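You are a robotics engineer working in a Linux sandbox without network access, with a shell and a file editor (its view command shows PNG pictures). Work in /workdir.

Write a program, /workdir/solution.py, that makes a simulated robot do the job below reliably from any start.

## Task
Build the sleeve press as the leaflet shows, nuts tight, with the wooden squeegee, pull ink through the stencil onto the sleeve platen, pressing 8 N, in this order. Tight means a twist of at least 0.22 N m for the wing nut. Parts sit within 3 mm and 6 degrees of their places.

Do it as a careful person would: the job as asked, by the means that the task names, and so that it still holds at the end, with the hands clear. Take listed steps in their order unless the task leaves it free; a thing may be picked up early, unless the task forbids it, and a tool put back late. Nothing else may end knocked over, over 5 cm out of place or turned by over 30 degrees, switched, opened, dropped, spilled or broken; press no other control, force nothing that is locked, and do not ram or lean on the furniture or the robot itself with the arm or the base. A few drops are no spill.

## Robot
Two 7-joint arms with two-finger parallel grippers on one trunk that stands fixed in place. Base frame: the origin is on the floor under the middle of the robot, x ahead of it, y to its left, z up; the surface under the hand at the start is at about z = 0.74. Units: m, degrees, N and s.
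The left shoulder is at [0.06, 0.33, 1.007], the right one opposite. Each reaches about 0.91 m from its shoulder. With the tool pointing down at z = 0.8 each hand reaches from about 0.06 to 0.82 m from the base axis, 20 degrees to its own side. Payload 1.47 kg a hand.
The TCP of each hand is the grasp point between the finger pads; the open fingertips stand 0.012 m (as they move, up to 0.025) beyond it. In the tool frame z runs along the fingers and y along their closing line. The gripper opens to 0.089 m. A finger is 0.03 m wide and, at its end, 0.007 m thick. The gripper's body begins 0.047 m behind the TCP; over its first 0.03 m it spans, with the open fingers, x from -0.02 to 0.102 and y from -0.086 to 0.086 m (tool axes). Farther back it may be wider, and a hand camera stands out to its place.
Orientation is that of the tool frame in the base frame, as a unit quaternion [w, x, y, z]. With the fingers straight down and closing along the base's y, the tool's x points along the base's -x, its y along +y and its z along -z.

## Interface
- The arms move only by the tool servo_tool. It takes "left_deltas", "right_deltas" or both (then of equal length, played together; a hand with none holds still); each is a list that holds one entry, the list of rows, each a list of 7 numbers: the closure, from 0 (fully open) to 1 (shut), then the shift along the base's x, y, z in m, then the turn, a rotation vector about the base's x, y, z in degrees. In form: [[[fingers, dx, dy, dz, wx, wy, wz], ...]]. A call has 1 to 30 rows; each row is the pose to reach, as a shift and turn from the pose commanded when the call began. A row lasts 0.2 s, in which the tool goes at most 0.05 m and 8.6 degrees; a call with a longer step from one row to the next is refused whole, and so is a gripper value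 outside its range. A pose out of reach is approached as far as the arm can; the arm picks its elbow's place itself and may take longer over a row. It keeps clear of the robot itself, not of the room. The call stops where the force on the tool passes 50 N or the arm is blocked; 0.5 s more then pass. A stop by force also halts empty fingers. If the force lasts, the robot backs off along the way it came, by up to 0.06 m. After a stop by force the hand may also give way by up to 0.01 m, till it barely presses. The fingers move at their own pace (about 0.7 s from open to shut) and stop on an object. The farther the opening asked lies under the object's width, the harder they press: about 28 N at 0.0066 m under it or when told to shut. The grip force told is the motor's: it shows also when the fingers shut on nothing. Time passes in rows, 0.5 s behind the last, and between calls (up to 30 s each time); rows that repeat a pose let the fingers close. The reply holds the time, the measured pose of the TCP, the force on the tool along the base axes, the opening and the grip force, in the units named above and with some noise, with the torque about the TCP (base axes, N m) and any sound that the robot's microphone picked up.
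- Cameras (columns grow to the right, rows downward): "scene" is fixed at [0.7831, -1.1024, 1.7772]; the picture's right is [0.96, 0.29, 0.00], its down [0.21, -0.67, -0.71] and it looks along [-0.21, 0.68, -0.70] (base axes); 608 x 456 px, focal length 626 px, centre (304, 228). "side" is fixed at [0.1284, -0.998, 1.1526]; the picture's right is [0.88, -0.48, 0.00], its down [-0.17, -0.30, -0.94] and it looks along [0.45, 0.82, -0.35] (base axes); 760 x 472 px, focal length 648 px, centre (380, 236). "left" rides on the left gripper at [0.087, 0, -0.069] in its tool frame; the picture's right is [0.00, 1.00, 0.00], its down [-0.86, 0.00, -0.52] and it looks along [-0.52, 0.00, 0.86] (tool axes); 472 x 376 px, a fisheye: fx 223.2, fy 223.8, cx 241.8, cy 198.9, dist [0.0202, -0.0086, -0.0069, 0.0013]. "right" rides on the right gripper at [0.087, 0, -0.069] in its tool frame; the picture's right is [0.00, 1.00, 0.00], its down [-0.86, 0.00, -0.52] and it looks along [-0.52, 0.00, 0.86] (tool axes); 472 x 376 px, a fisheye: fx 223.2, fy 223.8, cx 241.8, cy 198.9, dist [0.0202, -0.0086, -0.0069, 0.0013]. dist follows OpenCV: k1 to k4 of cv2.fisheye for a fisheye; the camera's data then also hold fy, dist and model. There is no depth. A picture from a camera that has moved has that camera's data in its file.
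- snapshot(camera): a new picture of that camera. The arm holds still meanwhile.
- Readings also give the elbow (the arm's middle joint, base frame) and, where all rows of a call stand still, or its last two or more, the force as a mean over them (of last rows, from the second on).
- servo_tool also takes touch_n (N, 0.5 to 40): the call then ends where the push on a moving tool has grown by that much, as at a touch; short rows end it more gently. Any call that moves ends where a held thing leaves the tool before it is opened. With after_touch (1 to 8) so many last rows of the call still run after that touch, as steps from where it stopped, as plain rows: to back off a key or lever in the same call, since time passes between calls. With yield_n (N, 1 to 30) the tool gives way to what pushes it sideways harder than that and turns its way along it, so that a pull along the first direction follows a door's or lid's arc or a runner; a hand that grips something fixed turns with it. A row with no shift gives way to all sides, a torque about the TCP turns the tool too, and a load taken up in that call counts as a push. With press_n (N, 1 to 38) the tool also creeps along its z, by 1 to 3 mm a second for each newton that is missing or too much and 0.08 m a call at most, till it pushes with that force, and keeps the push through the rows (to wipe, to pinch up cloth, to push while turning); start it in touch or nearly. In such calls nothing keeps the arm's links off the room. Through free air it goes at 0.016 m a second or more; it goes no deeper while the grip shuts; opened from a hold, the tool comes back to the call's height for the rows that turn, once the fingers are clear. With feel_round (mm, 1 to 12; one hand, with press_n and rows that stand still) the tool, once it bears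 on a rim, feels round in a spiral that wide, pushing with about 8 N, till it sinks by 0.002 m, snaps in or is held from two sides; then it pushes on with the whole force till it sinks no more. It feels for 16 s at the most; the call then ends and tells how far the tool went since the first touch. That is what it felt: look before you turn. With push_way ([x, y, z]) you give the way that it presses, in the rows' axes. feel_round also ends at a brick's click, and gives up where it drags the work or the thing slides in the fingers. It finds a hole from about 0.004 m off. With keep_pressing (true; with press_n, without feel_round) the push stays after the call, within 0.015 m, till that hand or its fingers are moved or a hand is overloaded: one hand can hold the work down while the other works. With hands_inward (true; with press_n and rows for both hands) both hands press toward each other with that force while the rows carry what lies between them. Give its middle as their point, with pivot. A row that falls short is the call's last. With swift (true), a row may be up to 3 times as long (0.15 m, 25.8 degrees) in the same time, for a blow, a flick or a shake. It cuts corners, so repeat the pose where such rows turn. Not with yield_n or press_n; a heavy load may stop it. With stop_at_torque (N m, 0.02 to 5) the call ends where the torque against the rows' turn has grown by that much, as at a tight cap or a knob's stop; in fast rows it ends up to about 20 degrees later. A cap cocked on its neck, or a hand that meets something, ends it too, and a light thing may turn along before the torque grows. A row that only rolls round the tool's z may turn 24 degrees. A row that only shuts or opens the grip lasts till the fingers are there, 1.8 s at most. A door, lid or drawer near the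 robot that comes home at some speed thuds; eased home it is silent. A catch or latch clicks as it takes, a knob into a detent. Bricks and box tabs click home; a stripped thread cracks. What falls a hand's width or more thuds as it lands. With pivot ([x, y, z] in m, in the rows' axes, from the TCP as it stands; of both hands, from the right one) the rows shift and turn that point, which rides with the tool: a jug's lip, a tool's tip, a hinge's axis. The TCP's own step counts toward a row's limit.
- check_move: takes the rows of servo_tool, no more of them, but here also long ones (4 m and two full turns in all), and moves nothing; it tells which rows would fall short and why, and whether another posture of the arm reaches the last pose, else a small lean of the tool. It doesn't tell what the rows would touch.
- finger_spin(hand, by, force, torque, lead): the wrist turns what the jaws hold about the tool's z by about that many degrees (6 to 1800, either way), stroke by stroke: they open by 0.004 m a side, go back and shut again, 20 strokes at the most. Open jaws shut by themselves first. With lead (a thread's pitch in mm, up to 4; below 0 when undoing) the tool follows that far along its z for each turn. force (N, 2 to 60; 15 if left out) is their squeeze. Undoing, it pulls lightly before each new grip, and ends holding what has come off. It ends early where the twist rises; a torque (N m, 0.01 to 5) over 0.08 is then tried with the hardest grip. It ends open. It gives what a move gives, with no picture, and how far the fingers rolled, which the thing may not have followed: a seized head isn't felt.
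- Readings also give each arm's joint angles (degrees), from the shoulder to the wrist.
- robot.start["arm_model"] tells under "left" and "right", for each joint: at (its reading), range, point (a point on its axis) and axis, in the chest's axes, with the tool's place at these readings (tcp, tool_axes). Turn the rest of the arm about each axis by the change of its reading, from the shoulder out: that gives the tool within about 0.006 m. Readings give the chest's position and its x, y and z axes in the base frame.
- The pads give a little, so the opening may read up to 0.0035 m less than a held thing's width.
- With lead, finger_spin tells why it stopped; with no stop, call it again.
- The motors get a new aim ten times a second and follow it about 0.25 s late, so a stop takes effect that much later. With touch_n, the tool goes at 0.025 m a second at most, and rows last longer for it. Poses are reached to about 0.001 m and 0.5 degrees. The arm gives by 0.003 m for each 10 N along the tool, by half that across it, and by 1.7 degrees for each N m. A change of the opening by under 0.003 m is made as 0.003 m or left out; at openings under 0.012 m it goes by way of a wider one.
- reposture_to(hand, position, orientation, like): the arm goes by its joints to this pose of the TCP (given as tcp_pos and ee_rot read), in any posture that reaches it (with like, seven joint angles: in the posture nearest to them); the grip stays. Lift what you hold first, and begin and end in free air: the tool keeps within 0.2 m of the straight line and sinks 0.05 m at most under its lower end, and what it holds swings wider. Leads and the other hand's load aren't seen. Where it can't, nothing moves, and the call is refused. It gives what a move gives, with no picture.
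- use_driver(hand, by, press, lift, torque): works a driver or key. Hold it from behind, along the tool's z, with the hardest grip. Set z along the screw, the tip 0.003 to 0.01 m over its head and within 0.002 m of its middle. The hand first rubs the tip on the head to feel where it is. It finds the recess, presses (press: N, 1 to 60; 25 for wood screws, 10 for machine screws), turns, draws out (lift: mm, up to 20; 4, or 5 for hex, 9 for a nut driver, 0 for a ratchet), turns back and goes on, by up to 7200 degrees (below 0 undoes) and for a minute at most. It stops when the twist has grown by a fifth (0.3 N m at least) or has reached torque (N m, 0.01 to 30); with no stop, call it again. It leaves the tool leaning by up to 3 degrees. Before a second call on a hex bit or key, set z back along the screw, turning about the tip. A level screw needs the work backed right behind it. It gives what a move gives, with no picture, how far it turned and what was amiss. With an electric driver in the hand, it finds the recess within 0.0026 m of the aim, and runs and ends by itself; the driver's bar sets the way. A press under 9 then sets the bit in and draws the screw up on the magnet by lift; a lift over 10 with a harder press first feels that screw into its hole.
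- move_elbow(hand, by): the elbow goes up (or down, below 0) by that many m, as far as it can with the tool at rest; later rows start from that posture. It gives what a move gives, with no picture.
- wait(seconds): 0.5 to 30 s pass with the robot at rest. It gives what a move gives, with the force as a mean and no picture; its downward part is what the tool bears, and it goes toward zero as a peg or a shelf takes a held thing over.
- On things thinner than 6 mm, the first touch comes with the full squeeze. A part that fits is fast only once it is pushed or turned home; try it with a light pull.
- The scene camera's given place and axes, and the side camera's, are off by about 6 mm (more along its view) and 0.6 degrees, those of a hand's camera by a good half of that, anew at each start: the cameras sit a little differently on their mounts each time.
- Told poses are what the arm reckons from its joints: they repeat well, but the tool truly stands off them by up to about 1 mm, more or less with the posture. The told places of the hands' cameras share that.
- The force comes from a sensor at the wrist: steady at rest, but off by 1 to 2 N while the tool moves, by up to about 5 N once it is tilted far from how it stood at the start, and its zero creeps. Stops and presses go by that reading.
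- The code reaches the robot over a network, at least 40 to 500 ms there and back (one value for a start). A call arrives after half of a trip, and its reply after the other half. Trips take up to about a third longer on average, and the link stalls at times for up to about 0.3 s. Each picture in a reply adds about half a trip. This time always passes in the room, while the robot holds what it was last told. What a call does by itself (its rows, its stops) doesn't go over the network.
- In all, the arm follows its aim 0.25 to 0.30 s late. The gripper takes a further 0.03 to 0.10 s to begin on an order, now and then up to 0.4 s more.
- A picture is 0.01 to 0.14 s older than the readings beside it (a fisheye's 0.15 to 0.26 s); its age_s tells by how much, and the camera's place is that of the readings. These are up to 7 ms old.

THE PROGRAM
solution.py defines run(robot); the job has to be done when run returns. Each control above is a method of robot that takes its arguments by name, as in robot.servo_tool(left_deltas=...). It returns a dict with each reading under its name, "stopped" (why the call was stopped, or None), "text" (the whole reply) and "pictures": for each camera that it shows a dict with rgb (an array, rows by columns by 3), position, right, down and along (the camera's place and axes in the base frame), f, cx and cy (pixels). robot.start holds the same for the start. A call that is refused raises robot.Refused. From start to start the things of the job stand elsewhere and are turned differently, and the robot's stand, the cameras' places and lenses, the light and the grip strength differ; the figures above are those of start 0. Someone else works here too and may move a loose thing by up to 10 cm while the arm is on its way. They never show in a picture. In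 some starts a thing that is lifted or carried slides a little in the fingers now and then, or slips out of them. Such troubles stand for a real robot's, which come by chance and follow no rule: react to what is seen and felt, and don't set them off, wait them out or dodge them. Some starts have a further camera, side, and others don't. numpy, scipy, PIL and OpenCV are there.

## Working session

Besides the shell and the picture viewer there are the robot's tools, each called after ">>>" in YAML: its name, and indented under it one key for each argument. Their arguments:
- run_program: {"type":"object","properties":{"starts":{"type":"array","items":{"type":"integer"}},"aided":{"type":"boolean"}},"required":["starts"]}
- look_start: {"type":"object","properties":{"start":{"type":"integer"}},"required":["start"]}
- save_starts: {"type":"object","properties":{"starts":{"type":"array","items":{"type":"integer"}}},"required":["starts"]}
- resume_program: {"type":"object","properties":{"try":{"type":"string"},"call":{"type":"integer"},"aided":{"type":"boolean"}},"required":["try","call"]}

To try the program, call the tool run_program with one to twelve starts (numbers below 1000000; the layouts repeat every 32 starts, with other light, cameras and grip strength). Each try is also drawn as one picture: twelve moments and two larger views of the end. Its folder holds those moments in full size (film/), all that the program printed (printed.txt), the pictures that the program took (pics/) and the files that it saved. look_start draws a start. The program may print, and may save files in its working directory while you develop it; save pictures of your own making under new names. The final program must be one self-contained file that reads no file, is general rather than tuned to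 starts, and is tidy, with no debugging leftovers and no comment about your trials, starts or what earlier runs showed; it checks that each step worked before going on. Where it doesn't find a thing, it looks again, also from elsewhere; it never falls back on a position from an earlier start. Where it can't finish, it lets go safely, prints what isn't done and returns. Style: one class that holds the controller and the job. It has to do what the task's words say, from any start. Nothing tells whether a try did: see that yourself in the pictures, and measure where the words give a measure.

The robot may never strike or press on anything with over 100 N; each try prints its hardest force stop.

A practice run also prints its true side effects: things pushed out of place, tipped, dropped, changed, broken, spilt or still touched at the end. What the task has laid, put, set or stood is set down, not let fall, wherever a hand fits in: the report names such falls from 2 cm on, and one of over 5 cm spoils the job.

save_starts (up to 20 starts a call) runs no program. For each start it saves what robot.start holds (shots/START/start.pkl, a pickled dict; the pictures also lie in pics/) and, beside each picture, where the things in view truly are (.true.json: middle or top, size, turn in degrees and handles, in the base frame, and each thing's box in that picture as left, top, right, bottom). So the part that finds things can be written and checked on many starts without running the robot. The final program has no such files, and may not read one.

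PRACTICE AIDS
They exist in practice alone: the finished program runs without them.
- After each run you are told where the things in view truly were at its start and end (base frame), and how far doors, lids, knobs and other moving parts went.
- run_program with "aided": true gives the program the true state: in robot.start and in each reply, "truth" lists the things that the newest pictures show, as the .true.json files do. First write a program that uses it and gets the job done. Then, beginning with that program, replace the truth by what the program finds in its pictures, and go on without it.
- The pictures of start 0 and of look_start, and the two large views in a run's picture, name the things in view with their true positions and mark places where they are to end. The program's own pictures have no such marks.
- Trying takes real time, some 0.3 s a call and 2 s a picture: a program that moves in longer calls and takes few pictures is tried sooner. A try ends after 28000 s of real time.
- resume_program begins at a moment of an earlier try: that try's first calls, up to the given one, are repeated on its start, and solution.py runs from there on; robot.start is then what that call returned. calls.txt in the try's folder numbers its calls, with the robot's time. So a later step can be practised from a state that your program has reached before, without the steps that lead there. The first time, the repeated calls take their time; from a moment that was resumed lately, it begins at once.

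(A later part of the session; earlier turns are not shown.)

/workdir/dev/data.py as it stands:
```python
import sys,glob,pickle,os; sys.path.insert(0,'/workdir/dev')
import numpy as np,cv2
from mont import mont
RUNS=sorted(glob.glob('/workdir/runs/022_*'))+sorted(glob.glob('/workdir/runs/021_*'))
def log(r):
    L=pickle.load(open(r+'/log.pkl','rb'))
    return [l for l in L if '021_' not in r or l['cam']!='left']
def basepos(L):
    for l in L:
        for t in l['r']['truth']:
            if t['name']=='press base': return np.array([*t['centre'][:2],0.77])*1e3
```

```bash
cd /workdir/dev && sed -n 1,400p p5_job.py
```

```text
# ---------------------------------------------------------------- the job

SIDE = {'left': 1, 'right': -1}
STIFFNESS, ATTEMPTS = 6.7, 16
USUAL_POSTURE = [-13, -35, -10, 129, -6, 85, 24]
PRINT_FORCE, SQUEEGEE_WEIGHT = 8, 0.7
STROKE_START, STROKE_END, STENCIL_LEVEL = 64, -74, 32.5
TIGHT_TORQUE, NUT_SEAT, RACK_DEPTH = 0.4, 33, 19
LOOSE, PLACED, FAST, FITTED = range(4)

# The leaflet's steps. For each part: its places in the press frame, its turns there, how far over its place it meets
# the tip of its post and how far over it it may come to rest.
LEAFLET = {
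    'spacer': ([(x, y, 0) for x, y in STUDS], range(0, 360, 30), 44, 2.5),
    'rail': ([(105, 0, 18)], (90, 270), 26, 3),
    'washer': ([(x, y, 30) for x, y in STUDS], range(0, 360, 30), 14, 8),
    'nut': ([(x, y, 40) for x, y in STUDS], range(0, 360, 30), 4, 1.5),
    'fork': ([(105, 0, 30)], (90, 270), 9, 6.5),
    'riser': ([(-5, 0, 0)], (0, 180), 26, 2.5),
    'platen': ([(-5, 0, 17)], (0, 180), 9, 2.5),
    'pad': ([(x, y, 0) for x, y in PEGS], range(0, 360, 30), 12, 9),
    'screen': ([(-5, 0, 30)], (0,), 13, 4.5),
}
# How many of each part there are, in the order in which they are easiest to make out.
STOCK = dict(screen=1, rail=1, platen=1, squeegee=1, riser=1, pad=2, fork=1, spacer=2, washer=2, nut=2)
# How the fingers come down on a part to fasten it: (their opening, the height of their tips, turns of the hand).
FASTENINGS = {'nut': (47, 13.5, (0, 180)), 'fork': (31, 23, (90, 270)), 'pad': (12, 30, range(0, 360, 30))}


class PressBuilder:
    """Controls the robot and does the job. A step that doesn't work out raises RuntimeError and is tried afresh."""

    def __init__(self, robot):
        self.robot = robot
        self.state = dict(robot.start)
        chest = frame(np.array(self.state['chest position']) * 1000, np.transpose(self.state['chest axes']))
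        self.shoulder = {hand: apply(chest, np.array(self.state['arm_model'][hand]['point'][0]) * 1000)
                         for hand in SIDE}
        self.opening = dict.fromkeys(SIDE, OPEN)
        self.mount = dict.fromkeys(SIDE, np.eye(4))
        self.hand = 'right'
        self.base = frame((520, 0, 770))
        self.stand = frame((500, 0, TABLE_LEVEL))
        self.parts, self.sought_in_vain = [], []
        self.latest = self.load = self.blank = None
        self.setbacks = 0
        self.random = np.random.default_rng(0)

    def whim(self):
        """A random amount that grows with the setbacks, so that a step isn't tried the same way each time."""
        return min(self.setbacks, 3) * self.random.random()

    # ------------------------------------------------------------ readings of the working hand

    def reading(self, name):
        return np.array(self.state[f'{self.hand}_{name}'], float)

    def tool(self):
        turn = Rotation.from_quat(np.roll(self.reading('ee_rot'), -1))
        return frame(self.reading('tcp_pos') * 1000, turn.as_matrix())

    def roll(self):
        """How far the wrist is rolled from the middle of its range, counted like a twist."""
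        return SIDE[self.hand] * self.reading('joint angles')[6]

    def holds(self, width):
        return max(width - 5, 1.2) < self.reading('width') * 1000 < width + 2.5

    # ------------------------------------------------------------ motion

    def rows(self, poses):
        start = self.tool()
        return [[1 - self.opening[self.hand] / OPEN, *(pose[:3, 3] - start[:3, 3]) / 1000,
                 *rotvec(pose[:3, :3] @ start[:3, :3].T)] for pose in poses]

    def follow(self, poses, shift=45, turn=8.2, **options):
        """Moves through the poses. Returns True if a stop that the options ask for cut it short."""
        poses = [unstretched(self.shoulder[self.hand], pose) for pose in poses]
        for _ in range(12):
            poses = spaced([self.tool(), *poses], shift, turn)
            self.state.update(self.robot.servo_tool(**{f'{self.hand}_deltas': [self.rows(poses[:30])]}, **options))
            stopped = self.state['stopped']
            if self.latest and self.latest.name in FASTENINGS and re.search('snap|click', self.state['text']):
                self.latest.stage = FAST
            if stopped and 'left the tool' in stopped and not self.load:
                away = [norm((inv(self.tool()) @ pose - np.eye(4)) * [50, 50, 50, 1]) for pose in poses[:30]]
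                poses = poses[np.argmin(away):]
            elif stopped and 'asked' not in stopped:
                raise RuntimeError(stopped)
            elif stopped or len(poses) <= 30:
                return bool(stopped)
            else:
                poses = poses[30:]
        raise RuntimeError('the arm makes no headway')

    def step(self, by, **options):
        return self.follow([shifted(self.tool(), by)], **options)

    def spin(self, start, by, pace, **options):
        """Rolls the tool from a pose about that pose's own axis; positive is anticlockwise from above."""
        return self.follow([start @ frame(turn=-UP * by * k / 3) for k in (1, 2, 3)], turn=pace, **options)

    def grip(self, opening):
        self.opening[self.hand] = max(opening, 0)
        self.follow([self.tool()] * 2)

    def bulk(self, tool):
        """Points of the hand and its load at a tool pose, in the press frame."""
        points = gripper_points(20, 20) + ((self.load.points,) if self.load else ())
        return apply(inv(self.base) @ tool, np.vstack(points))

    def hover(self, tool):
        """The pose lifted to where the hand and its load pass over all parts."""
        points = self.bulk(tool)
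        level = height_under(self.load.skyline, points) if self.load else SAFE_LEVEL
        return shifted(tool, UP * max(0, np.max(level - points[:, 2])))

    def meets_stand(self, tool):
        points = self.bulk(tool)
        return np.any(points[:, 2] < stand_level(self.stand, points, 20))

    def drawn_back(self, tool, by):
        """The pose moved toward the robot; along the load if that points away from the robot."""
        way = unit(tool[:3, 0] * [1, 1, 0]) if self.load else self.base[:3, 0]
        share = way @ self.base[:3, 0]
        return shifted(tool, -by * (way * np.sign(share) if abs(share) > 0.6 else self.base[:3, 0]))

    def rise(self):
        start = self.tool()
        height = self.hover(start)[2, 3] - start[2, 3]
        if height > 3:
            self.follow([shifted(start, UP * min(h, height)) for h in (3, 8, 16, 30, height)])

    def travel(self, target, settle=0):
        """Goes up and across to above a pose, round the leaflet's stand."""
        self.rise()
        start, end = self.tool(), self.hover(target)
        for back in range(0, 300, 30):
            first, last = self.drawn_back(start, back), self.drawn_back(end, back * self.meets_stand(end))
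            path = [self.hover(pose) for pose in route(self.shoulder[self.hand], first, self.roll(), last)]
            if not any(self.meets_stand(pose) for pose in path):
                break
        path = [start] + [first] * (2 if back else 0) + path + [end] * (settle + bool(back))
        self.follow([self.hover(pose) for pose in spaced(path, 45, 8.2)])

    def descend(self, target, gentle=6, touch=3):
        """Goes straight down to a pose, slowly at last, unless it touches something. Returns the height left."""
        def left():
            return self.tool()[2, 3] - target[2, 3]

        for level, shift, force in ((gentle, 45, touch + 2), (0, 1.01, touch)):
            if left() > level + 0.2 and self.follow([shifted(target, UP * level)], shift, touch_n=force):
                if left() > level + 3:
                    break
        return left()

    def go_over(self, target):
        """Comes to rest exactly above a pose."""
        self.travel(target)
        above = unstretched(self.shoulder[self.hand], self.hover(target))
        if norm(self.tool()[:3, 3] - above[:3, 3]) > 6 or norm(rotvec(self.tool()[:3, :3] @ above[:3, :3].T)) > 3:
            raise RuntimeError('the hand does not get there')

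    def reaches(self, *targets):
        """Asks the robot whether the hand gets down to each of the poses in turn."""
        poses, roll, start = [], self.roll(), self.tool()
        for target in targets:
            path = route(self.shoulder[self.hand], start, roll, target)
            path = [self.hover(pose) for pose in path[::-6][::-1]] + [target, self.hover(target)]
            poses += [unstretched(self.shoulder[self.hand], pose) for pose in path]
            start, roll = target, winding(self.shoulder[self.hand], target)
        try:
            return 'short' not in self.robot.check_move(**{f'{self.hand}_deltas': [self.rows(poses[:30])]})['text']
        except self.robot.Refused:
            return False

    def tangled(self):
        """Whether the arm has wound round at the shoulder or locked its elbow."""
        joints = self.reading('joint angles')
        return max(abs(joints[0]), abs(joints[2])) > 150 or joints[3] < 25

    def park(self):
        """Brings the arm out of the other's way, and back to its usual posture if it has got tangled."""
        pose = parked(self.shoulder[self.hand])
        self.travel(pose)
        if self.tangled() or norm((self.tool() - pose)[:3, 3]) > 40:
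            turn = np.roll(Rotation.from_matrix(pose[:3, :3]).as_quat(), 1)
            self.state.update(self.robot.reposture_to(hand=self.hand, position=(pose[:3, 3] / 1000).tolist(),
                                                      orientation=turn.tolist(), like=USUAL_POSTURE))

    def untangle(self):
        if self.tangled():
            self.park()

    def use(self, hand):
        if hand != self.hand:
            self.park()
            self.hand = hand

    # ------------------------------------------------------------ looking

    def look(self):
        """A view from the working hand, without its own fingers and their load."""
        reply = self.robot.snapshot(camera=self.hand)
        self.state.update(reply)
        view, tool = make_view(reply['pictures'][self.hand], self.mount[self.hand]), self.tool()
        fingers, rest = gripper_boxes(*[self.reading('width') * 1000] * 2)
        own = [lattice(ranges, 12) for ranges in fingers + rest[:5]] + ([self.load.points] if self.load else [])
        for points in own:
            paint(view.usable, project(view, apply(tool, points)), 0, 4)
        return view

    def look_from(self, tool):
        options = [self.drawn_back(self.hover(tool), back) for back in range(0, 300, 15)]
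        self.travel(next((pose for pose in options if not self.meets_stand(pose)), options[-1]), settle=2)
        return self.look()

    def look_down(self, camera, azimuth):
        """A view with the camera at a place, or as near to it as the arm gets."""
        turn = tool_turn(azimuth)
        return self.look_from(frame(within_reach(self.shoulder[self.hand], camera - turn @ CAMERA), turn))

    def sight(self, tool):
        """Two views from either side of the way down to a pose."""
        above = self.hover(tool)
        return [self.look_from(shifted(above, tool[:3, 1] * [1, 1, 0] * side)) for side in (35, -35)]

    def things(self, without=None):
        return [(SHAPES[part.name], part.pose) for part in self.parts if part is not without and part.pose is not None]

    def ground(self, without=None):
        return height_maps(self.base, self.stand, self.things(without))

    def sight_base(self, views, reaches=(5, 4, 3, 2), guess=None):
        """Updates the base's pose, which a push may have changed."""
        others = self.things(self.load and self.load.part)
        base, support = max((refine(BASE, start, views, (3, 3, 0.01, 0.01, 0.01, 1), reaches, others)
                             for start in (self.base, guess) if start is not None), key=lambda fit: fit[1])
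        if support > 0.3:
            for part in self.parts:
                if part.stage > LOOSE:
                    part.pose = base @ inv(self.base) @ part.pose
            self.base = base

    def side_views(self, offset):
        side = SIDE[self.hand]
        return [self.look_down(apply(self.base, [offset, side * y, 230]), side * 90) for y in (480, 330, 180)]

    def touch_base(self):
        """Feels the height of the base's top."""
        self.opening[self.hand] = 0
        for place in ((-20, 75), (20, 60), (-60, 90)):
            spot = apply(self.base, [place[0], SIDE[self.hand] * place[1], fingertip(0) - 8])
            target = frame(spot, tool_turn(bearing(spot - self.shoulder[self.hand])))
            self.go_over(target)
            if 1 < self.descend(target, 15, 2) < 15:
                level = self.tool()[2, 3] - fingertip(0)
                self.rise()
                self.opening[self.hand] = OPEN
                return level
        raise RuntimeError('the base is not where it seemed to be')

    def get_bearings(self):
        """Finds the press, calibrates both hand cameras on it and finds the parts."""
        views = []
        for self.hand, side in SIDE.items():
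            inward = -30 * side * (1 + self.whim())
            views.append(self.look_down(self.shoulder[self.hand] + [410, inward, 95], 90 * side))
            self.park()
        self.base, views = find_base(views, self.base[2, 3]), []
        self.stand, levels = frame((290, 0, TABLE_LEVEL)), []
        for hand in ('right', 'left'):
            self.use(hand)
            own = self.side_views(-20 * self.whim())
            middle = within_reach(self.shoulder[hand], apply(self.base, [0, 0, 130]), 610)
            self.travel(frame(middle, self.tool()[:3, :3]))
            for roll in SIDE[hand] * np.array([135, 45, -45, -135]):
                self.spin(self.tool(), roll - self.roll(), 23)
                self.follow([self.tool()] * 2)
                own.append(self.look())
            mount, self.base, _ = calibrate(own, find_base(own[3:], self.base[2, 3]), np.eye(4), 3,
                                            (14, 12, 10, 8, 5, 4, 3, 2))
            levels.append(self.touch_base())
            self.base[2, 3] = levels[-1]
            self.mount[hand], self.base, support = calibrate(own, self.base, mount, 0.01, (4, 3, 2, 2))
            if support < 0.4:
                raise RuntimeError('the press is not made out')
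            views += own
        self.base[2, 3] = np.mean(levels)
        self.stand = find_stand(views, self.base)
        self.parts = [SimpleNamespace(name=name, pose=None, home=None, stage=LOOSE, sure=False, stuck=0, fumbled=0)
                      for name, count in STOCK.items() for _ in range(count)]
        self.take_stock(views)
        for part in self.parts:
            part.first_seen = part.pose

    def misses_at(self, place):
        """How often a close look has failed to show a part at about this place."""
        return sum(norm((place - other)[:2]) < 45 for other in self.sought_in_vain)

    def take_stock(self, views):
        """Finds all loose parts in views of the whole work place."""
        loose = [part for part in self.parts if part.stage == LOOSE]
        for part in loose:
            part.pose = None
        for name in STOCK:
            sought = [part for part in loose if part.name == name]
            fits = [fit for fit in (locate(name, views, self.ground()) if sought else [])
                    if fit.agreement > 0.4 and fit.merit > 0.9 + 0.2 * self.misses_at(fit.centre)]
            for part, fit in zip(sought, fits):
                part.pose, part.sure = fit.pose, fit.merit > 1.3 and tilt_of(fit.pose) < 1 and len(RESTS[name]) == 1

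    def survey(self):
        """Looks over the whole work place again, from other places than before."""
        views, offset = [], self.random.uniform(-90, 40)
        for hand in sorted(SIDE, key=lambda hand: hand != self.hand):
            self.use(hand)
            self.opening[hand] = OPEN
            views += self.side_views(offset) + [self.look_down(apply(self.base, [offset, 0, 230]), SIDE[hand] * -45)]
        self.sight_base(views, (8, 6, 4, 3, 2), find_base(views, self.base[2, 3]))
        self.take_stock(views)
        self.latest = None

    def close_look(self, part, centre):
        """Looks for a part from close by round a place. Returns the poses that fit, with their merits."""
        shape = SHAPES[part.name]
        self.use(min(SIDE, key=lambda hand: norm(centre - self.shoulder[hand]) - 40 * (hand == self.hand)))
        self.opening[self.hand] = OPEN
        azimuth = bearing(centre - self.shoulder[self.hand]) + self.random.uniform(-20, 20)
        over = np.append(centre[:2], self.base[2, 3] + 150 + 0.6 * shape.radius)
        views = [self.look_down(over + rot([0, 0, azimuth]) @ [x, y, 0], azimuth)
                 for x, y in ((0, 60), (65 + 0.3 * shape.radius, 0), (0, -60))]
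        seats = [self.base @ seat for seat in self.seats(part.name)]
        seats = [seat for seat in seats if norm((seat[:3, 3] - centre)[:2]) < 40]
        fits = [(fit.merit - norm(fit.centre - centre) / 500, fit.pose)
                for fit in locate(part.name, views, self.ground(part), centre, 130, seats)
                if fit.agreement > 0.35 and fit.merit > (0.8 if norm(fit.centre - centre) < 15 else 1)]
        if part.stage == PLACED:
            pose, support = refine(shape, part.pose, views, (3, 3, 5, 8, 8, 15), (6, 4, 3, 2, 2, 1.5),
                                   [(BASE, self.base), *self.things(part)])
            fits += [(0.8 + support, pose)] * bool(support > 0.35)
        return sorted(fits, key=lambda fit: -fit[0])

    def inspect(self, part):
        """Takes a close look for a part round the place where it was last known."""
        shape = SHAPES[part.name]
        centre = apply(part.pose, shape.centre)
        fits = self.close_look(part, centre)
        if not fits:
            part.pose, part.stage = None, LOOSE
            self.sought_in_vain.append(centre)
            raise RuntimeError('it is not where it was')
        part.pose = fits[0][1]
        part.sure = norm(apply(part.pose, shape.centre) - centre) < 45

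    def comb(self, part):
        """Looks closely at one patch of the work place after another until a missing part shows."""
        patches = apply(self.base, box((-125, 60), range(-450, 451, 150), [0]) + self.random.uniform(-30, 30, 3))
        for centre in sorted(patches, key=lambda patch: norm(patch - self.tool()[:3, 3])):
            if fits := self.close_look(part, centre):
                part.pose, part.sure = fits[0][1], False
                return
        raise RuntimeError('it is not to be seen')

    def find(self, name):
        """A part of this name that is still to be fitted, with its pose freshly known."""
        def known():
            return [part for part in sought if part.pose is not None]

        def effort(part):
            way = norm(part.pose[:3, 3] - self.tool()[:3, 3]) + 1000 * (tilt_of(part.pose) > 35) + 600 * self.whim()
            return part.stage == LOOSE, part.stuck, part is not self.latest, way

        sought = [part for part in self.parts if part.name == name and part.stage < FAST]
        if not known():
            self.survey()
        if not known():
            self.comb(sought[0])
        self.latest = min(known(), key=effort)
        for _ in range(2):
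            if not self.latest.sure:
                self.inspect(self.latest)
        return self.latest

    # ------------------------------------------------------------ handling

    def plan(self, part, goals):
        """The best way within reach to bring a part to a goal or, failing that, to a better place to start from."""
        ground = self.ground(part)
        if part.fumbled > 2:
            self.nudge(part, ground)
            raise RuntimeError('it lies awkwardly')
        options = list(grasps(part.name, part.pose, ground))
        fitter = min(SIDE, key=lambda hand: min(norm(goal[:3, 3] - self.shoulder[hand]) for goal in goals))
        spots = [spot for spot in free_spots(part.name, ground)
                 if norm((spot - part.pose[:3, 3])[:2]) > 25 and not self.misses_at(spot)]
        spots.sort(key=lambda spot: (not 260 < norm((spot - self.shoulder[fitter])[:2]) < 660, 60 * self.whim()
                                     + 2 * norm(spot - part.pose[:3, 3]) + norm(spot - goals[0][:3, 3])))
```

```bash
cd /workdir/dev && sed -n 400,780p p5_job.py
```

```text
                                     + 2 * norm(spot - part.pose[:3, 3]) + norm(spot - goals[0][:3, 3])))
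        plans = []
        for hand, shoulder in self.shoulder.items():
            own = [SimpleNamespace(**{**vars(grasp), 'hand': hand, 'cost': grasp.cost + self.whim()
                                      + strain(shoulder, grasp.tool, self.base) + 0.3 * (hand != self.hand)})
                   for grasp in options]
            own = sorted((grasp for grasp in own if grasp.cost < np.inf), key=lambda grasp: grasp.cost)
            if tilt_of(part.pose) < 35:
                plans += sorted(fittings(shoulder, part.name, own[:150], goals, ground), key=lambda plan: plan.cost)[:8]
            plans += islice(stagings(shoulder, part.name, own, spots, ground), 8)
        for plan in sorted(plans, key=lambda plan: plan.cost + 8 * (plan.goal is None)):
            self.use(plan.grasp.hand)
            if self.reaches(plan.grasp.tool, plan.place):
                part.stuck = 0
                return plan
        part.stuck += 1
        if part.stuck > 1:
            self.nudge(part, ground)
        raise RuntimeError('there is no room for the fingers')

    def nudge(self, part, ground):
        """Moves a part that the fingers can't get round to where they can."""
        part.sure, part.fumbled = False, 0
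        self.use(min(SIDE, key=lambda hand: norm(part.pose[:3, 3] - self.shoulder[hand])))
        strokes = sorted(nudges(part.name, part.pose, ground), key=lambda stroke: stroke.cost + 0.15 * self.whim()
                         + 0.1 * strain(self.shoulder[self.hand], stroke.start, self.base))
        for stroke in strokes[:8]:
            if self.reaches(stroke.start):
                self.opening[self.hand] = 0
                self.go_over(stroke.start)
                touched = self.descend(shifted(stroke.start, UP * -3 * stroke.on_top), 8) > 1
                if touched and stroke.on_top:
                    self.step(stroke.way, shift=4, press_n=5, push_way=[0, 0, -1])
                elif not touched and not stroke.on_top:
                    self.step(stroke.way, shift=4, touch_n=8)
                return

    def take_up(self, part, grasp, origin):
        """Notes the hand's load and the tool pose that puts it back."""
        least = SAFE_LEVEL if any(other.pose is None for other in self.parts) else LOW_LEVEL
        self.load = SimpleNamespace(part=part, grasp=grasp, origin=origin, skyline=skyline(self.ground(part), least),
                                    points=apply(inv(grasp.in_part), SHAPES[part.name].edge))

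    def pick(self, part, grasp):
        shape = SHAPES[part.name]
        part.sure = False
        self.opening[self.hand] = OPEN
        views, others = self.sight(grasp.tool), [(BASE, self.base), *self.things(part)]
        pose, support = refine(shape, part.pose, views, (2, 2, 1.5, 0.1, 0.1, 4), others=others)
        change = apply(pose, shape.centre) - apply(part.pose, shape.centre)
        if support < 0.3 or norm(change * [1, 1, 0.5]) > 3.5:
            raise RuntimeError('it is not where it was')
        part.pose = shifted(pose, -UP * change[2])
        target = part.pose @ grasp.in_part
        self.opening[self.hand] = opening_for(grasp.width)
        self.go_over(lead_in(shape, part.pose, target))
        part.fumbled += 1
        if abs(target[2, 1]) > 0.05:
            self.descend(lead_in(shape, part.pose, target), 0)
        left = self.descend(shifted(target, UP * -3), 9) - 3 if grasp.grounded else self.descend(target)
        if left > 1.5:
            raise RuntimeError('something is in the way of the fingers')
        if grasp.grounded:
            self.step(UP * (0.1 + max(0, fingertip(grasp.width) - fingertip(self.opening[self.hand]))))
        self.grip(grasp.width - 10)
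        if not self.holds(grasp.width):
            self.grip(opening_for(grasp.width))
            raise RuntimeError('the grip missed')
        part.fumbled = 0
        if part.home is None:
            part.home = part.pose if part.first_seen is None or tilt_of(part.pose) < 5 else part.first_seen
        aside = unit(target[:3, 0] * [1, 1, 0])
        grasp.in_part = inv(part.pose) @ shifted(target, aside * (aside @ (self.tool() - target)[:3, 3]))
        self.take_up(part, grasp, self.tool())
        if part.stage == PLACED and part.name in FASTENINGS and self.step(UP * 6, shift=1, touch_n=4):
            part.stage = FAST
            raise RuntimeError('it is fast already')
        part.stage = LOOSE
        self.rise()
        if not self.holds(grasp.width):
            raise RuntimeError('it slipped out of the fingers')

    def release(self):
        part, grasp = self.load.part, self.load.grasp
        part.pose, self.load = self.tool() @ inv(grasp.in_part), None
        self.grip(opening_for(grasp.width))

    def set_down(self, place):
        self.go_over(place)
        if self.descend(shifted(place, UP * -5), 10) > 11:
            raise RuntimeError('something is in the way')
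        self.release()
        self.rise()

    def fetch(self, name, goals):
        """Picks up a part and carries it to above one of the goals, which are poses in the press frame.

        A part that lies on its side or can't be taken straight there is first set down elsewhere. Returns the
        tool pose that puts the part at its goal.
        """
        hides_base = name == 'screen'
        for _ in range(5):
            part = self.find(name)
            plan = self.plan(part, [self.base @ goal for goal in goals])
            if plan.goal is None:
                self.pick(part, plan.grasp)
                self.set_down(plan.place)
                continue
            goal = inv(self.base) @ plan.goal
            if hides_base:
                self.sight_base(self.sight(plan.place))
            self.pick(part, plan.grasp)
            if not hides_base:
                self.sight_base(self.sight(plan.place))
            return self.base @ goal @ plan.grasp.in_part
        raise RuntimeError('it does not come to stand where it can be taken')

    def put_back(self):
        if self.load and self.load.part.stage == LOOSE and self.holds(self.load.grasp.width):
            self.travel(self.load.origin)
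            self.descend(shifted(self.load.origin, UP * -3), 9)

    def let_go(self):
        if self.load:
            self.release()
        elif self.reading('grip_force') > 5 and self.reading('width') > 0.0012:
            self.grip(min(self.reading('width') * 1000 + 10, OPEN))

    def attempt(self, name, action, *arguments):
        """Tells whether an action goes through without a setback."""
        try:
            action(*arguments)
            return True
        except (RuntimeError, self.robot.Refused) as setback:
            print(f'{name}: {setback}')
            return False

    def persist(self, name, action, *arguments):
        """Tells whether a step gets done. After a setback the hand gets clear and the step starts afresh."""
        for self.setbacks in range(ATTEMPTS):
            if self.setbacks % 4 == 3 and self.parts:
                self.attempt('looking round', self.survey)
            if self.attempt(name, action, *arguments):
                return True
            for move in (self.put_back, self.let_go, self.rise, self.untangle):
                self.attempt('getting clear', move)
        return False

    # ------------------------------------------------------------ the steps

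    def sink(self, level, free):
        """Goes slowly on down to a height while it makes headway, giving way to what pushes the hand sideways."""
        for _ in range(6):
            start = self.tool()[2, 3]
            push = (self.reading('contact_force') - free) * [1, 1, 0]
            if norm(push) > 1.5:
                self.step(push / STIFFNESS)
            if not self.step(UP * (level - self.tool()[2, 3]), shift=1.2, touch_n=4) or start - self.tool()[2, 3] < 0.4:
                break
        return self.tool()[2, 3]

    def feel_round(self, middle, radius, depth):
        """Bears lightly on what holds the part up while the hand spirals outward, until it drops where it fits.

        Tells whether it found the part held from the side.
        """
        level = self.tool()[2, 3]
        sway = min(3, 50 * radius / SHAPES[self.load.part.name].radius)
        centre, phase = (middle @ inv(self.load.grasp.in_part))[:3, 3], self.random.uniform(0, 360)
        shares = np.sqrt(np.linspace(0, 1, max(24, int(5 * radius ** 2))))
        spiral = [shifted(turned_about(middle, centre, UP * sway * share * np.sin(0.9 * k)),
                          rot(UP * (phase + 360 * share * max(2, radius / 0.7))) @ [radius * share, 0, 0])
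                  for k, share in enumerate(shares)]
        self.step(UP * -depth)
        while spiral and self.tool()[2, 3] > level - 0.9:
            piece, spiral = [shifted(pose, UP * (self.tool() - pose)[2, 3]) for pose in spiral[:12]], spiral[12:]
            if self.follow(piece, shift=1.6, touch_n=8):
                return True
        return False

    def insert(self, place, entry, rest):
        """Lowers the held part over its posts to its seat, feeling for the way wherever it catches.

        A part that stops a little short but is held from the side is seated, too: it has slid in the fingers.
        """
        clear = entry + 5 + 0.05 * SHAPES[self.load.part.name].radius
        self.go_over(place)
        if self.descend(shifted(place, UP * (clear + 1)), 0) > 2:
            raise RuntimeError('something is in the way')
        self.follow([shifted(place, UP * clear)])
        free, caught, tries = self.reading('contact_force'), self.hover(place), []
        while (gap := self.sink(place[2, 3] - 2.5, free) - place[2, 3]) > rest and self.load.part.stage < FAST:
            if self.tool()[2, 3] < caught[2, 3] - 2.5:
                caught, tries = self.tool(), []
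            if sum(tries) > 1 and gap < rest + 3.5:
                break
            if len(tries) == 4:
                raise RuntimeError('it does not go down')
            more = 0.4 * len(tries)
            tries.append(self.feel_round(caught, (1.3 + more) * (1.6 if gap > entry - 2.5 else 1), 1.8 + more))
        if not self.holds(self.load.grasp.width):
            raise RuntimeError('it slipped out of the fingers')

    def come_over(self, part):
        """Brings the better placed hand over a part to fasten it, leaning no more than its reach calls for.

        Returns the tool pose with the fingers down on the part.
        """
        def pose(turn, lean):
            axes = rot(self.base[:3, 1] * -lean) @ tool_turn(bearing(part.pose[:3, 0]) + turn)
            return frame(part.pose[:3, 3] + UP * (height + 4) - axes[:, 2] * (fingertip(opening) - 4), axes)

        def effort(way):
            hand, turn, lean = way
            return strain(self.shoulder[hand], pose(turn, lean), self.base) + lean / 1.5 + 3 * (hand != self.hand)

        opening, height, turns = FASTENINGS[part.name]
        self.rise()
        hand, *way = min(product(SIDE, turns, range(0, 16, 2)), key=effort)
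        if hand != self.hand:
            self.use(hand)
            self.opening[hand] = OPEN
            self.sight_base(self.sight(pose(*way)))
        self.opening[hand] = opening
        self.go_over(pose(*way))
        return pose(*way)

    def click(self, part):
        """Presses a part home from above until it clicks."""
        target = self.come_over(part)
        free = self.reading('contact_force')
        self.descend(shifted(target, UP * -2), 14)
        for _ in range(30):
            push = self.reading('contact_force') - free
            if part.stage == FAST or push[2] > 41 or self.tool()[2, 3] < target[2, 3] - 8:
                break
            self.step([*push[:2] / STIFFNESS, -1.5 if push[2] < 35 else -0.8])
        if part.stage < FAST:
            raise RuntimeError('it does not click home')

    def tighten(self, free):
        """Turns a seated nut on in small steps. Tells whether the twist gets high enough."""
        for _ in range(20):
            torque = self.reading('moment')[2] - free
            if torque > TIGHT_TORQUE:
                print(f'wing nut tightened with {torque:.2f} N m')
                return True
            if self.roll() < -150:
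                break
            self.spin(self.tool(), -np.clip((TIGHT_TORQUE - torque) * 28, 1.8, 8), 5)
        return False

    def screw_down(self, part):
        """Runs a wing nut down its stud, half a turn at a time between the open fingers, and tightens it."""
        def centred():
            tool = self.tool()
            return frame([*home[:2, 3], tool[2, 3]], swing(tool[:3, 2], home[:3, 2]) @ tool[:3, :3])

        home, gaps = self.come_over(part), []
        seat, last = self.base[2, 3] + NUT_SEAT, twist_of(home[:3, :3]) - self.roll() - 95
        self.descend(home)
        while len(gaps) < 6 or gaps[-6] - 1 > gaps[-1] > -4:
            part.stage = FAST if len(gaps) > 3 else part.stage
            self.grip(9)
            self.descend(shifted(centred(), UP * -5), 5)
            gaps.append(apply(self.tool(), UP * fingertip(9))[2] - 10 - seat)
            free = self.reading('moment')[2]
            ahead = wrap(last - twist_of(self.tool()[:3, :3]) + 90) - 90
            self.step(UP * 1.5)
            stopped = ahead < 0 and self.spin(centred(), ahead, 20 if gaps[-1] > 2.5 else 11, stop_at_torque=0.15)
            tight = stopped and gaps[-1] < 3 and self.tighten(free)
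            part.pose = frame([*part.pose[:2, 3], seat + max(gaps[-1], 0)], UP * (twist_of(self.tool()[:3, :3]) + 11))
            self.grip(47)
            if tight:
                return
            self.spin(centred(), 191 if self.roll() < -45 else 11, 23)
        part.stage = PLACED
        raise RuntimeError('the nut does not run down')

    def confirm(self, part):
        """Looks whether a part sits where it was put; once more, and from elsewhere, if it doesn't seem to."""
        shape = SHAPES[part.name]
        self.rise()
        self.opening[self.hand] = OPEN
        views = self.sight(self.tool())
        self.sight_base(views)
        goal = part.pose
        pose, support = refine(shape, goal, views, (2, 2, 3, 3, 3, 3), others=[(BASE, self.base), *self.things(part)])
        if support < 0.33 or not coincide(shape, pose, goal):
            self.inspect(part)
            if not coincide(shape, part.pose, goal):
                raise RuntimeError('it does not sit in its place')
            part.pose = goal

    def seats(self, name):
        """The poses in the press frame at which a part of this name is still wanted."""
        places, turns = LEAFLET.get(name, [(), ()])[:2]
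        taken = [apply(inv(self.base), part.pose[:3, 3]) for part in self.parts
                 if part.name == name and part.stage == FITTED]
        return [frame(place, UP * turn) for place in places for turn in turns
                if all(norm(spot - place) > 30 for spot in taken)]

    def place(self, name, goals, entry, rest):
        """Puts a part down at one of the goals, unless it has slipped into place by itself, and returns it."""
        part = self.find(name)
        goal = next((goal for goal in self.base @ np.array(goals) if coincide(SHAPES[name], part.pose, goal)
                     and angle_between(part.pose[:3, 0], goal[:3, 0]) < 16), None)
        if goal is None or part.stage > LOOSE:
            place = self.fetch(name, goals)
            part, goal = self.load.part, place @ inv(self.load.grasp.in_part)
            self.insert(place, entry, rest)
            self.release()
        part.stage, part.sure = max(part.stage, PLACED), False
        part.pose = shifted(goal, (part.pose - goal)[:3, 3] * [1, 1, 0] * (name in FASTENINGS))
        return part

    def fit(self, name):
        """Fits one more part of this name."""
        part = (next((part for part in self.parts if part.name == name and part.stage == FAST), None)
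                or self.place(name, self.seats(name), *LEAFLET[name][2:]))
        if name == 'nut':
            self.screw_down(part)
        elif name not in FASTENINGS:
            self.confirm(part)
        elif part.stage < FAST:
            self.click(part)
        part.stage = FITTED
        self.rise()

    def look_at_stencil(self):
        self.rise()
        self.follow([self.tool()] * 3)
        return stencil_patch(self.look(), next(part.pose for part in self.parts if part.name == 'screen'))

    def pull(self):
        """Pulls the squeegee over the whole stencil and looks whether the ink has gone through."""
        place = self.fetch('squeegee', [frame((STROKE_START, 0, STENCIL_LEVEL), UP * turn) for turn in (90, 270)])
        self.go_over(place)
        self.blank = self.look_at_stencil() if self.blank is None else self.blank
        self.follow([self.tool()] * 6)
        free = self.reading('contact_force')[2]
        self.descend(shifted(place, UP * -5), 26)
        press = dict(press_n=PRINT_FORCE + SQUEEGEE_WEIGHT + free, push_way=[0, 0, -1], keep_pressing=True)
        self.follow([self.tool()] * 15, **press)
        slid, grasp = (self.tool() - place)[2, 3], self.load.grasp
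        if not -6 < slid < 22:
            raise RuntimeError('the blade does not meet the stencil')
        grasp.in_part = shifted(grasp.in_part, UP * slid)
        self.take_up(self.load.part, grasp, shifted(self.load.origin, UP * slid))
        self.step(self.base[:3, 0] * (STROKE_END - STROKE_START), shift=4.7, **press)
        force = self.reading('contact_force')[2] - free
        share = inked_share(self.blank, self.look_at_stencil())
        print(f'stroke pulled with {force:.1f} N; {share:.0%} of the print shows')
        if share < 0.8:
            raise RuntimeError('the print is not whole')

    def put_away(self):
        """Stands the squeegee back where it stood before it was taken."""
        if self.load:
            self.insert(self.load.origin, RACK_DEPTH, 4)
            self.release()
            self.rise()
        part = self.find('squeegee')
        offset = inv(part.home) @ part.pose
        if norm(offset[:3, 3]) > 15 or tilt_of(offset) > 10 or abs(wrap(bearing(offset[:3, 0]), 180)) > 15:
            goals = [inv(self.base) @ part.home @ frame(turn=UP * turn) for turn in (0, 180)]
            self.confirm(self.place('squeegee', goals, RACK_DEPTH, 4))

    def work(self):
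        steps = [('finding the press', self.get_bearings)]
        steps += [(f'fitting a {name}', self.fit, name) for name in LEAFLET for _ in range(STOCK[name])]
        steps += [('printing', self.pull), ('putting the squeegee back', self.put_away)]
        while steps and self.persist(*steps[0]):
            steps.pop(0)
        self.attempt('getting clear', self.park)
        print(f'Not done: {", ".join(step[0] for step in steps)}.' if steps else 'Done.')


def run(robot):
    PressBuilder(robot).work()
```

```bash
cd /workdir/dev && cat build.sh dbg.py variant.py t61.py lg.py; ls ../runs | tail -20; cat variant_light.txt
```

```text
cd /workdir/dev; cat p1_geo.py p2_model.py p3_vis.py p4_plan.py p5_job.py > ../solution.py
[ "$1" = dbg ] && cat dbg.py >> ../solution.py
python -m py_compile ../solution.py && wc -l ../solution.py


# ---- development wrapper (not part of the final program)
import pickle as _pickle, time as _time, traceback as _tb, resource as _res
_LOG = open('log.pkl', 'wb'); _TR = open('trace.txt', 'w'); _S = SimpleNamespace(n=0, pics=0, depth=0, job=None, truth=[], capped=False)
def _note(*a):
    print('%6.1f #%d %s' % (_S.job.state['time'] if _S.job else 0, _S.n, ' ' * _S.depth), *a, file=_TR, flush=True)
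class _Robot:
    def __init__(s, r): s._r = r; s.start = r.start; s.Refused = r.Refused
    def __getattr__(s, m):
        def call(**k):
            _S.n += 1
            if _S.job and _S.job.state['time'] > _CAP and not _S.capped: _S.capped = True; raise KeyError('cap')
            try: r = getattr(s._r, m)(**k)
            except s._r.Refused as e: _note('REFUSED', m, str(e)[:200]); raise
            if m == 'snapshot': _S.pics += 1; _S.truth = r.get('truth') or []
            if m == 'check_move' and 'short' in r['text']: _note('check', r['text'][:150])
            _pickle.dump(dict(n=_S.n, m=m, k=k, pic=_S.pics, r={a: b for a, b in r.items() if a != 'pictures'}), _LOG); _LOG.flush()
            return r
        return call
def _fmt(x):
    j = _S.job
    if isinstance(x, np.ndarray) and x.shape == (4, 4):
        p = x if j.base is None else inv(j.base) @ x
        return '<%.1f %.1f %.1f|%.0f>' % (*p[:3, 3], min(tilt_of(p), 180 - tilt_of(p)))
    if isinstance(x, SimpleNamespace):
        if hasattr(x, 'name'): return x.name + (_fmt(x.pose) + ' t%.0f' % tilt_of(x.pose) if x.pose is not None else '?')
        if hasattr(x, 'place'): return 'plan(%s %s>%s c%.1f)' % (_fmt(x.grasp), 'fit' if x.goal is not None else 'stage', _fmt(x.place), x.cost)
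        if hasattr(x, 'in_part'): return 'grasp(%s w%d l%d g%d)' % (x.hand, x.width, x.lean, x.grounded)
        return 'ns'
    if isinstance(x, (float, np.floating)): return '%.1f' % x
    if isinstance(x, (list, tuple, range)): return '[%d]' % len(x)
    return '' if callable(x) else str(x)
def _trace(name, quiet=False):
    f = getattr(PressBuilder, name)
    def g(self, *a, **k):
        if not quiet: _note(name, *map(_fmt, a))
        _S.depth += 1; t = _time.process_time()
        try: r = f(self, *a, **k)
        except Exception as e:
            _S.depth -= 1; _note('!!', name, str(e)[:120]); raise
        _S.depth -= 1
        if quiet or name in ('plan', 'find', 'inspect', 'click', 'come_over', 'tighten'):
            _note('=', name, *(map(_fmt, a) if quiet or name == 'inspect' else ()), '->', _fmt(r), 'F', self.reading('contact_force'), 'M%.2f' % self.reading('moment')[2], 'w%.1f' % (self.reading('width') * 1e3), _fmt(self.tool()) if quiet else 'cpu%.1f' % (_time.process_time() - t))
        _pickle.dump(dict(n=_S.n, m='after', k=name, pic=_S.pics, base=self.base, mount=dict(self.mount), hand=self.hand, parts=[dict(vars(p)) for p in self.parts], load=self.load and (self.load.part.name, self.load.grasp.in_part)), _LOG)
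        return r
    setattr(PressBuilder, name, g)
for _n in 'get_bearings survey inspect find plan nudge pick set_down untangle insert click come_over screw_down tighten pull put_away take_stock confirm'.split():
    if hasattr(PressBuilder, _n): _trace(_n)
for _n in 'descend grip spin touch_base sight_base sink feel_round'.split(): _trace(_n, True)
_refine = refine
def refine(shape, pose, views, *a, **k):
    import sys
    r = _refine(shape, pose, views, *a, **k); who = sys._getframe(1).f_code.co_name
    if who != 'locate':
        c = apply(r[0], shape.centre); t = min(_S.truth, key=lambda t: norm(np.array(t['centre']) * 1e3 - c), default=None)
        _note('refine', who, 'moved', (c - apply(pose, shape.centre)).round(1), 'turn', rotvec(r[0][:3, :3] @ pose[:3, :3].T).round(1), 'sup %.2f' % r[1], t and ('vs %s %s t%s' % (t['name'], (c - np.array(t['centre']) * 1e3).round(1), t.get('tilt'))))
    return r
_locate = locate
def locate(name, *a, **k):
    r = _locate(name, *a, **k)
    _note('locate', name, ['%s %.2f+%.2f' % (_fmt(f.pose), f.agreement, f.support) for f in r[:3]])
    return r
import os as _os
_START = int(_os.getcwd().rsplit('start', 1)[1]); _CAP = 1e9
exec(open('/workdir/dev/variant.py').read())
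def run(robot):
    _S.job = PressBuilder(_Robot(robot))
    try: _S.job.work()
    except KeyError as e: _note(_tb.format_exc()); print('stopped', e)
    except Exception: _note(_tb.format_exc()); print(_tb.format_exc()[-600:])
    print('t=%.0f calls=%d pics=%d cpu=%.0f mem=%d' % (_S.job.state['time'], _S.n, _S.pics, _time.process_time(), _res.getrusage(0).ru_maxrss / 1e3))
_CAP = 1500
def _work(self):
    self.persist('b', self.get_bearings)
    platen = [p for p in self.parts if p.name == 'platen'][0]; self.inspect(platen); rng = np.random.default_rng(_START)
    def put(name, x):
        part = self.find(name); ground = self.ground(part)
        spot = apply(platen.pose, [x, rng.uniform(-8, 8), 12])
        G = sorted((g for g in grasps(name, part.pose, ground)), key=lambda g: g.cost + strain(self.shoulder['right'], g.tool, self.base)); g = G[0]; g.hand = 'right'
        self.use('right'); self.pick(part, g)
        place = next(set_downs(self.shoulder['right'], name, g, g.lean, [spot], self.ground(part)), None)
        if place is None:
            place = shifted(g.tool, spot - apply(part.pose, SHAPES[name].centre)); place[2, 3] = g.tool[2, 3] + spot[2] - apply(part.pose, SHAPES[name].points)[:, 2].min() + 2
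        self.set_down(place); _note('PUT', name); pose = part.pose; part.pose = None
        self.close_look(part, spot + [*rng.uniform(-30, 30, 2), 8]); self.close_look(part, spot + UP * 8); part.pose = pose
    for name, x in zip(('spacer', 'nut', 'washer'), rng.permutation([-50, 0, 50])):
        self.attempt(name, put, name, x) or [self.attempt('c', m) for m in (self.let_go, self.rise)]
    self.survey()
PressBuilder.work = _work
from lg import *
rows=[]
for s in (463,465,466):
    r,L=load(f'034_start{s}'); tr=open(r+'/trace.txt').read(); import re
    n=int(re.findall(r'#(\d+) +PUT',tr)[-1]); S=snaps(L,n,n+14)[3:6]; a=after(L,n); P=[p for p in a['parts'] if p['name']=='platen'][0]['pose']; row=[]
    for k in S:
        v=viewat(r,L,k); c=project(v,P[:3,3][None])[0].astype(int); im=cv2.copyMakeBorder(v.image,100,100,100,100,0)[c[1]+100-75:c[1]+100+75,c[0]+100-95:c[0]+100+95]
        row.append(cv2.resize(im,None,fx=2.2,fy=2.2,interpolation=cv2.INTER_CUBIC))
    rows.append(np.hstack(row))
cv2.imwrite('/workdir/view/a.png',np.vstack(rows).clip(0,255)[...,::-1].astype(np.uint8))
from mk import *
import json
def rundir(x): return '/workdir/runs/'+x if os.path.isdir('/workdir/runs/'+x) else sorted(glob.glob(f'/workdir/runs/{x}*'))[-1]
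def load(x):
    r=rundir(x); L=[]
    with open(r+'/log.pkl','rb') as f:
        while True:
            try: L.append(pickle.load(f))
            except Exception: break
    st={}
    for l in L:
        if 'r' in l and l['m']!='check_move': st={**st,**l['r']}; l['r']=st
    return r,L
def picture(r,k):
    f=[f for f in sorted(glob.glob(r+'/pics/*.png'),key=lambda f:int(os.path.basename(f).split('_')[0])) if not os.path.basename(f).startswith('000')][k-1]
    p=json.load(open(f[:-3]+'json')); p['rgb']=cv2.imread(f)[...,::-1].copy(); return p
def after(L,n): return [l for l in L if l['m']=='after' and l['n']<=n][-1]
def viewat(r,L,n):
    l=[l for l in L if l['n']==n and l['m']=='snapshot'][0]; h=l['k']['camera']; a=[x for x in L if x['m']=='after' and x['k']=='get_bearings']
    return mkview(dict(pic=picture(r,l['pic']),tag=n,r=l['r'],cam=h),a[0]['mount'][h] if a else np.eye(4))
def snaps(L,a,b): return [l['n'] for l in L if l['m']=='snapshot' and a<=l['n']<=b]
def show(L,a,b):
    for l in L:
        if a<=l['n']<=b and l['m']=='servo_tool':
            h=[k for k in l['k'] if k.endswith('deltas')][0][:-7]; r=l['r']; T=toolpose(r,h); B=after(L,max(l['n'],60))['base']; rows=np.array(l['k'][h+'_deltas'][0])
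            print(l['n'],'%.1f'%r['time'],h[0],len(rows),'d',(rows[-1,1:4]*1e3).round(1),'at',apply(inv(B),T[:3,3]).round(1),'tw%.0f'%twist_of(T[:3,:3]),'F',r[h+'_contact_force'],'M',r[h+'_moment'],'w%.1f'%(r[h+'_width']*1e3),'q7 %.0f'%r[h+'_joint angles'][6],(r['stopped'] or '')[:45],[s for s in('thud','snap','click','crack') if s in r['text']])
def joints(L,a,b):
    for l in L:
        if a<=l['n']<=b and l['m']=='servo_tool':
            h=[k for k in l['k'] if k.endswith('deltas')][0][:-7]; r=l['r']; T=toolpose(r,h); rows=np.array(l['k'][h+'_deltas'][0])
            print(l['n'],h[0],len(rows),'d',(rows[-1,1:4]*1e3).round().astype(int),'%.0f'%rows[-1,6],'at',T[:3,3].round().astype(int),'tw%.0f l%.0f'%(twist_of(T[:3,:3]),180-tilt_of(T)),'q',np.round(r[h+'_joint angles']).astype(int).tolist(),'e',np.round(np.array(r[h+'_elbow'])*1e3).astype(int).tolist(),(r['stopped'] or '')[30:70],'OUT' if 'out of reach' in r['text'] else '')
031_start440
031_start447
032_start449
032_start450
033_start451
033_start452
033_start453
033_start454
033_start455
033_start456
033_start457
033_start458
033_start459
033_start460
033_start461
033_start462
034_start463
034_start464
034_start465
034_start466
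ATTEMPTS = 9; _CAP = 3200
_rng = np.random.default_rng(_START); _dropped = set()
_P = dict(spacer=.05, rail=.1, washer=.15, nut=.3, fork=.2, riser=.2, platen=.1, pad=.05, screen=.1, squeegee=.2)
_pick0 = PressBuilder.pick
def _pick(self, part, grasp):
    _pick0(self, part, grasp)
    if id(part) in _dropped or _rng.random() > _P[part.name]: return
    _dropped.add(id(part)); T = self.tool(); seats = self.seats(part.name) or [frame((64, 0, 0))]
    way = (self.base @ seats[0] @ grasp.in_part - T)[:3, 3] * [1, 1, 0] * _rng.choice([0, _rng.random(), _rng.random()])
    end = self.hover(turned_about(shifted(T, way), T[:3, 3] + way, _rng.normal(0, 3, 3) * (1 if SHAPES[part.name].radius < 90 else .3)))
    if strain(self.shoulder[self.hand], end, self.base) > 4 or self.meets_stand(end): end = T
    self.follow([end]); _note('DROP', part.name, _fmt(self.tool()))
    self.opening[self.hand] = grasp.width + 5
    try: self.follow([shifted(end, unit(way + 1e-3) * [12, 12, 0])] * 2, shift=6)
    except RuntimeError: pass
    raise RuntimeError('DROP')
PressBuilder.pick = _pick
_attempt0 = PressBuilder.attempt
_out = []
def _attempt(self, name, action, *a):
    try: action(*a); return True
    except (RuntimeError, self.robot.Refused) as e:
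        s = str(e); _note('SETBACK', name, s[:150]); _out.append(s if s == 'DROP' else '.'); return False
PressBuilder.attempt = _attempt
def _work(self):
    steps = [('b', self.get_bearings)] + [(n, self.fit, n) for n in LEAFLET for _ in range(STOCK[n])] + [('pull', self.pull), ('away', self.put_away)]
    line = []
    for s in steps:
        _out.clear(); ok = self.persist(*s)
        if _out or not ok: line.append(s[0] + ':' + ''.join(_out).replace('DROP', 'D') + ('' if ok else ' FAILED'))
        if not ok and s[0] in ('b', 'spacer', 'rail'): break
    self.attempt('park', self.park); print(' '.join(line))
PressBuilder.work = _work
```

```bash
cd /workdir/dev && python t61.py && cat mk.py | head -40 && grep -n "PUT\|locate\|SETBACK" ../runs/034_start463/trace.txt | cut -c1-200 | tail -40
```

```text
import glob
exec(''.join(open(f).read() for f in sorted(glob.glob('/workdir/dev/p[1-5]_*.py'))))
from data import *
def toolpose(r,h):
    w,x,y,z=r[h+'_ee_rot']; return frame(np.array(r[h+'_tcp_pos'])*1e3,Rotation.from_quat([x,y,z,w]).as_matrix())
def mkview(l,mount=np.eye(4)):
    v=make_view(l['pic'],mount); v.tag=l['tag']; v.truth=l['r'].get('truth'); v.h=l['cam']
    if l['cam'] in('left','right'):
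        T=toolpose(l['r'],l['cam']); f,r=gripper_boxes(*[l['r'][l['cam']+'_width']*1e3]*2); v.tool=T
        for b in f+r[:5]: paint(v.usable,project(v,apply(T,lattice(b,12))),0,4)
    return v
def crop(v,c,size,px=240,objs=(),gain=1.0,img=None):
    eye=v.pose[:3,3]; z=unit(c-eye); x=unit(np.cross(v.pose[:3,1],z)); y=np.cross(z,x)
    g=(np.arange(px)-px/2+.5)*size/px
    P=c+g[None,:,None]*x+g[:,None,None]*y
    im=cv2.remap(v.image if img is None else img,project(v,P).astype('float32'),None,cv2.INTER_CUBIC)[...,::-1]
    im=(im*gain).clip(0,255).astype('uint8').copy()
    for S,T in objs:
        i,s=visible_edges(S,apply(inv(T),eye)); Q=apply(T,S.edge[i])-eye
        Q=Q/(Q@z)[:,None]*norm(c-eye)
        for a,b in zip(Q@x,Q@y): cv2.circle(im,(int((a*px/size+px/2)),int((b*px/size+px/2))),0 if px<300 else 1,(0,255,0),-1)
    return im
30: 117.7 #55    locate screen ['<35.7 355.6 -9.9|0> 0.78+0.58', '<-149.2 377.7 -17.9|0> 0.33+0.18', '<-264.6 474.3 -10.0|0> 0.00+0.34']
35: 117.7 #55    locate rail ['<215.9 -294.2 -21.1|4> 0.82+0.73', '<26.7 302.0 1.4|0> 0.44+0.29']
37: 117.7 #55    locate platen ['<-1.3 -208.2 -18.0|0> 0.95+0.80']
56: 117.7 #55    locate squeegee ['<40.3 208.8 -18.0|0> 0.83+0.48', '<-126.4 374.7 -6.0|83> 0.32+0.46', '<-87.7 409.5 57.0|0> 0.22+0.26']
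61: 117.7 #55    locate riser ['<-24.3 -415.1 -18.0|0> 0.96+0.76']
96: 117.7 #55    locate pad ['<-144.3 443.3 -3.0|90> 0.94+0.87', '<-172.2 116.6 -4.5|67> 0.89+0.76', '<29.0 313.3 5.6|90> 0.23+0.29']
135: 117.7 #55    locate fork ['<-127.1 375.3 -10.0|90> 0.93+0.76', '<-31.4 384.3 31.1|0> 0.53+0.38', '<-36.1 338.6 -9.4|0> 0.47+0.39']
149: 117.7 #55    locate spacer ['<-108.2 -354.9 -18.0|0> 0.81+0.92', '<-162.1 -230.9 -18.0|0> 0.82+0.91', '<-171.0 -224.5 -20.0|90> 0.68+0.40']
160: 117.7 #55    locate washer ['<57.9 -365.1 -9.0|0> 0.85+0.59', '<57.6 -421.2 -9.0|0> 0.85+0.50', '<97.1 -441.3 -13.2|24> 0.58+0.64']
189: 117.7 #55    locate nut ['<83.9 -433.7 -10.0|89> 0.87+0.72', '<121.9 -371.8 -10.0|87> 0.88+0.70', '<-150.9 452.9 -10.5|79> 0.17+0.71']
192: 150.3 #62   locate platen ['<-1.5 -207.8 -18.0|0> 0.96+0.75']
199: 159.7 #68    locate spacer ['<-108.0 -354.5 -18.0|0> 0.91+0.97']
209: 190.4 #82  PUT spacer
216: 198.8 #88  locate spacer ['<171.3 -291.6 -20.0|90> 0.15+0.26', '<174.2 -264.5 9.7|90> 0.06+0.21']
229: 207.6 #94  locate spacer ['<155.2 -204.3 -18.0|0> 0.01+0.24', '<161.8 -207.4 -30.0|0> 0.01+0.23', '<151.0 -194.7 -8.0|90> 0.01+0.22']
236: 216.7 #100    locate nut ['<123.0 -374.2 -10.0|89> 0.89+0.63']
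246: 250.3 #114  PUT nut
251: 258.3 #120  locate nut ['<-163.4 -228.6 1.6|3> 0.00+0.47']
252: 267.9 #126  locate nut []
262: 297.8 #140  PUT washer
274: 305.3 #146  locate washer ['<-165.1 -231.5 -18.0|0> 0.00+0.32', '<-177.4 -235.8 -30.0|0> 0.01+0.24', '<-177.0 -151.1 -18.0|0> 0.01+0.23']
293: 314.7 #152  locate washer ['<-179.2 -207.6 -34.8|45> 0.04+0.37', '<-169.4 -236.8 -15.6|12> 0.01+0.38', '<-163.1 -226.6 -17.1|4> 0.01+0.33']
314: 352.1 #169    locate screen ['<35.8 355.6 -9.9|0> 0.81+0.63', '<-252.4 470.7 -18.0|0> 0.02+0.13']
319: 352.1 #169    locate rail ['<217.6 -293.8 -21.3|4> 0.83+0.85', '<48.1 305.2 0.6|0> 0.45+0.32']
322: 352.1 #169    locate platen ['<-0.3 -208.2 -18.0|0> 0.87+0.86']
337: 352.1 #169    locate squeegee ['<40.0 208.9 -18.0|0> 0.87+0.47', '<-127.5 374.2 -5.8|83> 0.34+0.45', '<-98.0 425.4 57.0|0> 0.08+0.23']
342: 352.1 #169    locate riser ['<-22.3 -415.2 -18.0|0> 0.96+0.78']
370: 352.1 #169    locate pad ['<-144.3 442.7 -3.0|90> 0.93+0.86', '<-192.3 134.3 -16.3|67> 0.91+0.74', '<24.7 327.7 5.7|90> 0.38+0.26']
403: 352.1 #169    locate fork ['<-127.0 374.8 -10.0|90> 0.94+0.72', '<-37.0 332.6 13.7|0> 0.52+0.60', '<-37.1 377.9 13.7|0> 0.55+0.55']
410: 352.1 #169    locate spacer ['<-160.6 -231.4 -18.0|0> 0.76+0.83']
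424: 352.1 #169    locate washer ['<59.5 -421.1 -8.9|0> 0.84+0.71', '<97.2 -425.4 -17.9|0> 0.55+0.46', '<152.5 287.8 -18.0|0> 0.07+0.38']
464: 352.1 #169    locate nut ['<85.5 -431.2 -10.0|90> 0.83+0.68', '<-140.8 431.3 -9.7|88> 0.15+0.44', '<142.5 286.1 2.1|1> 0.08+0.39']
```

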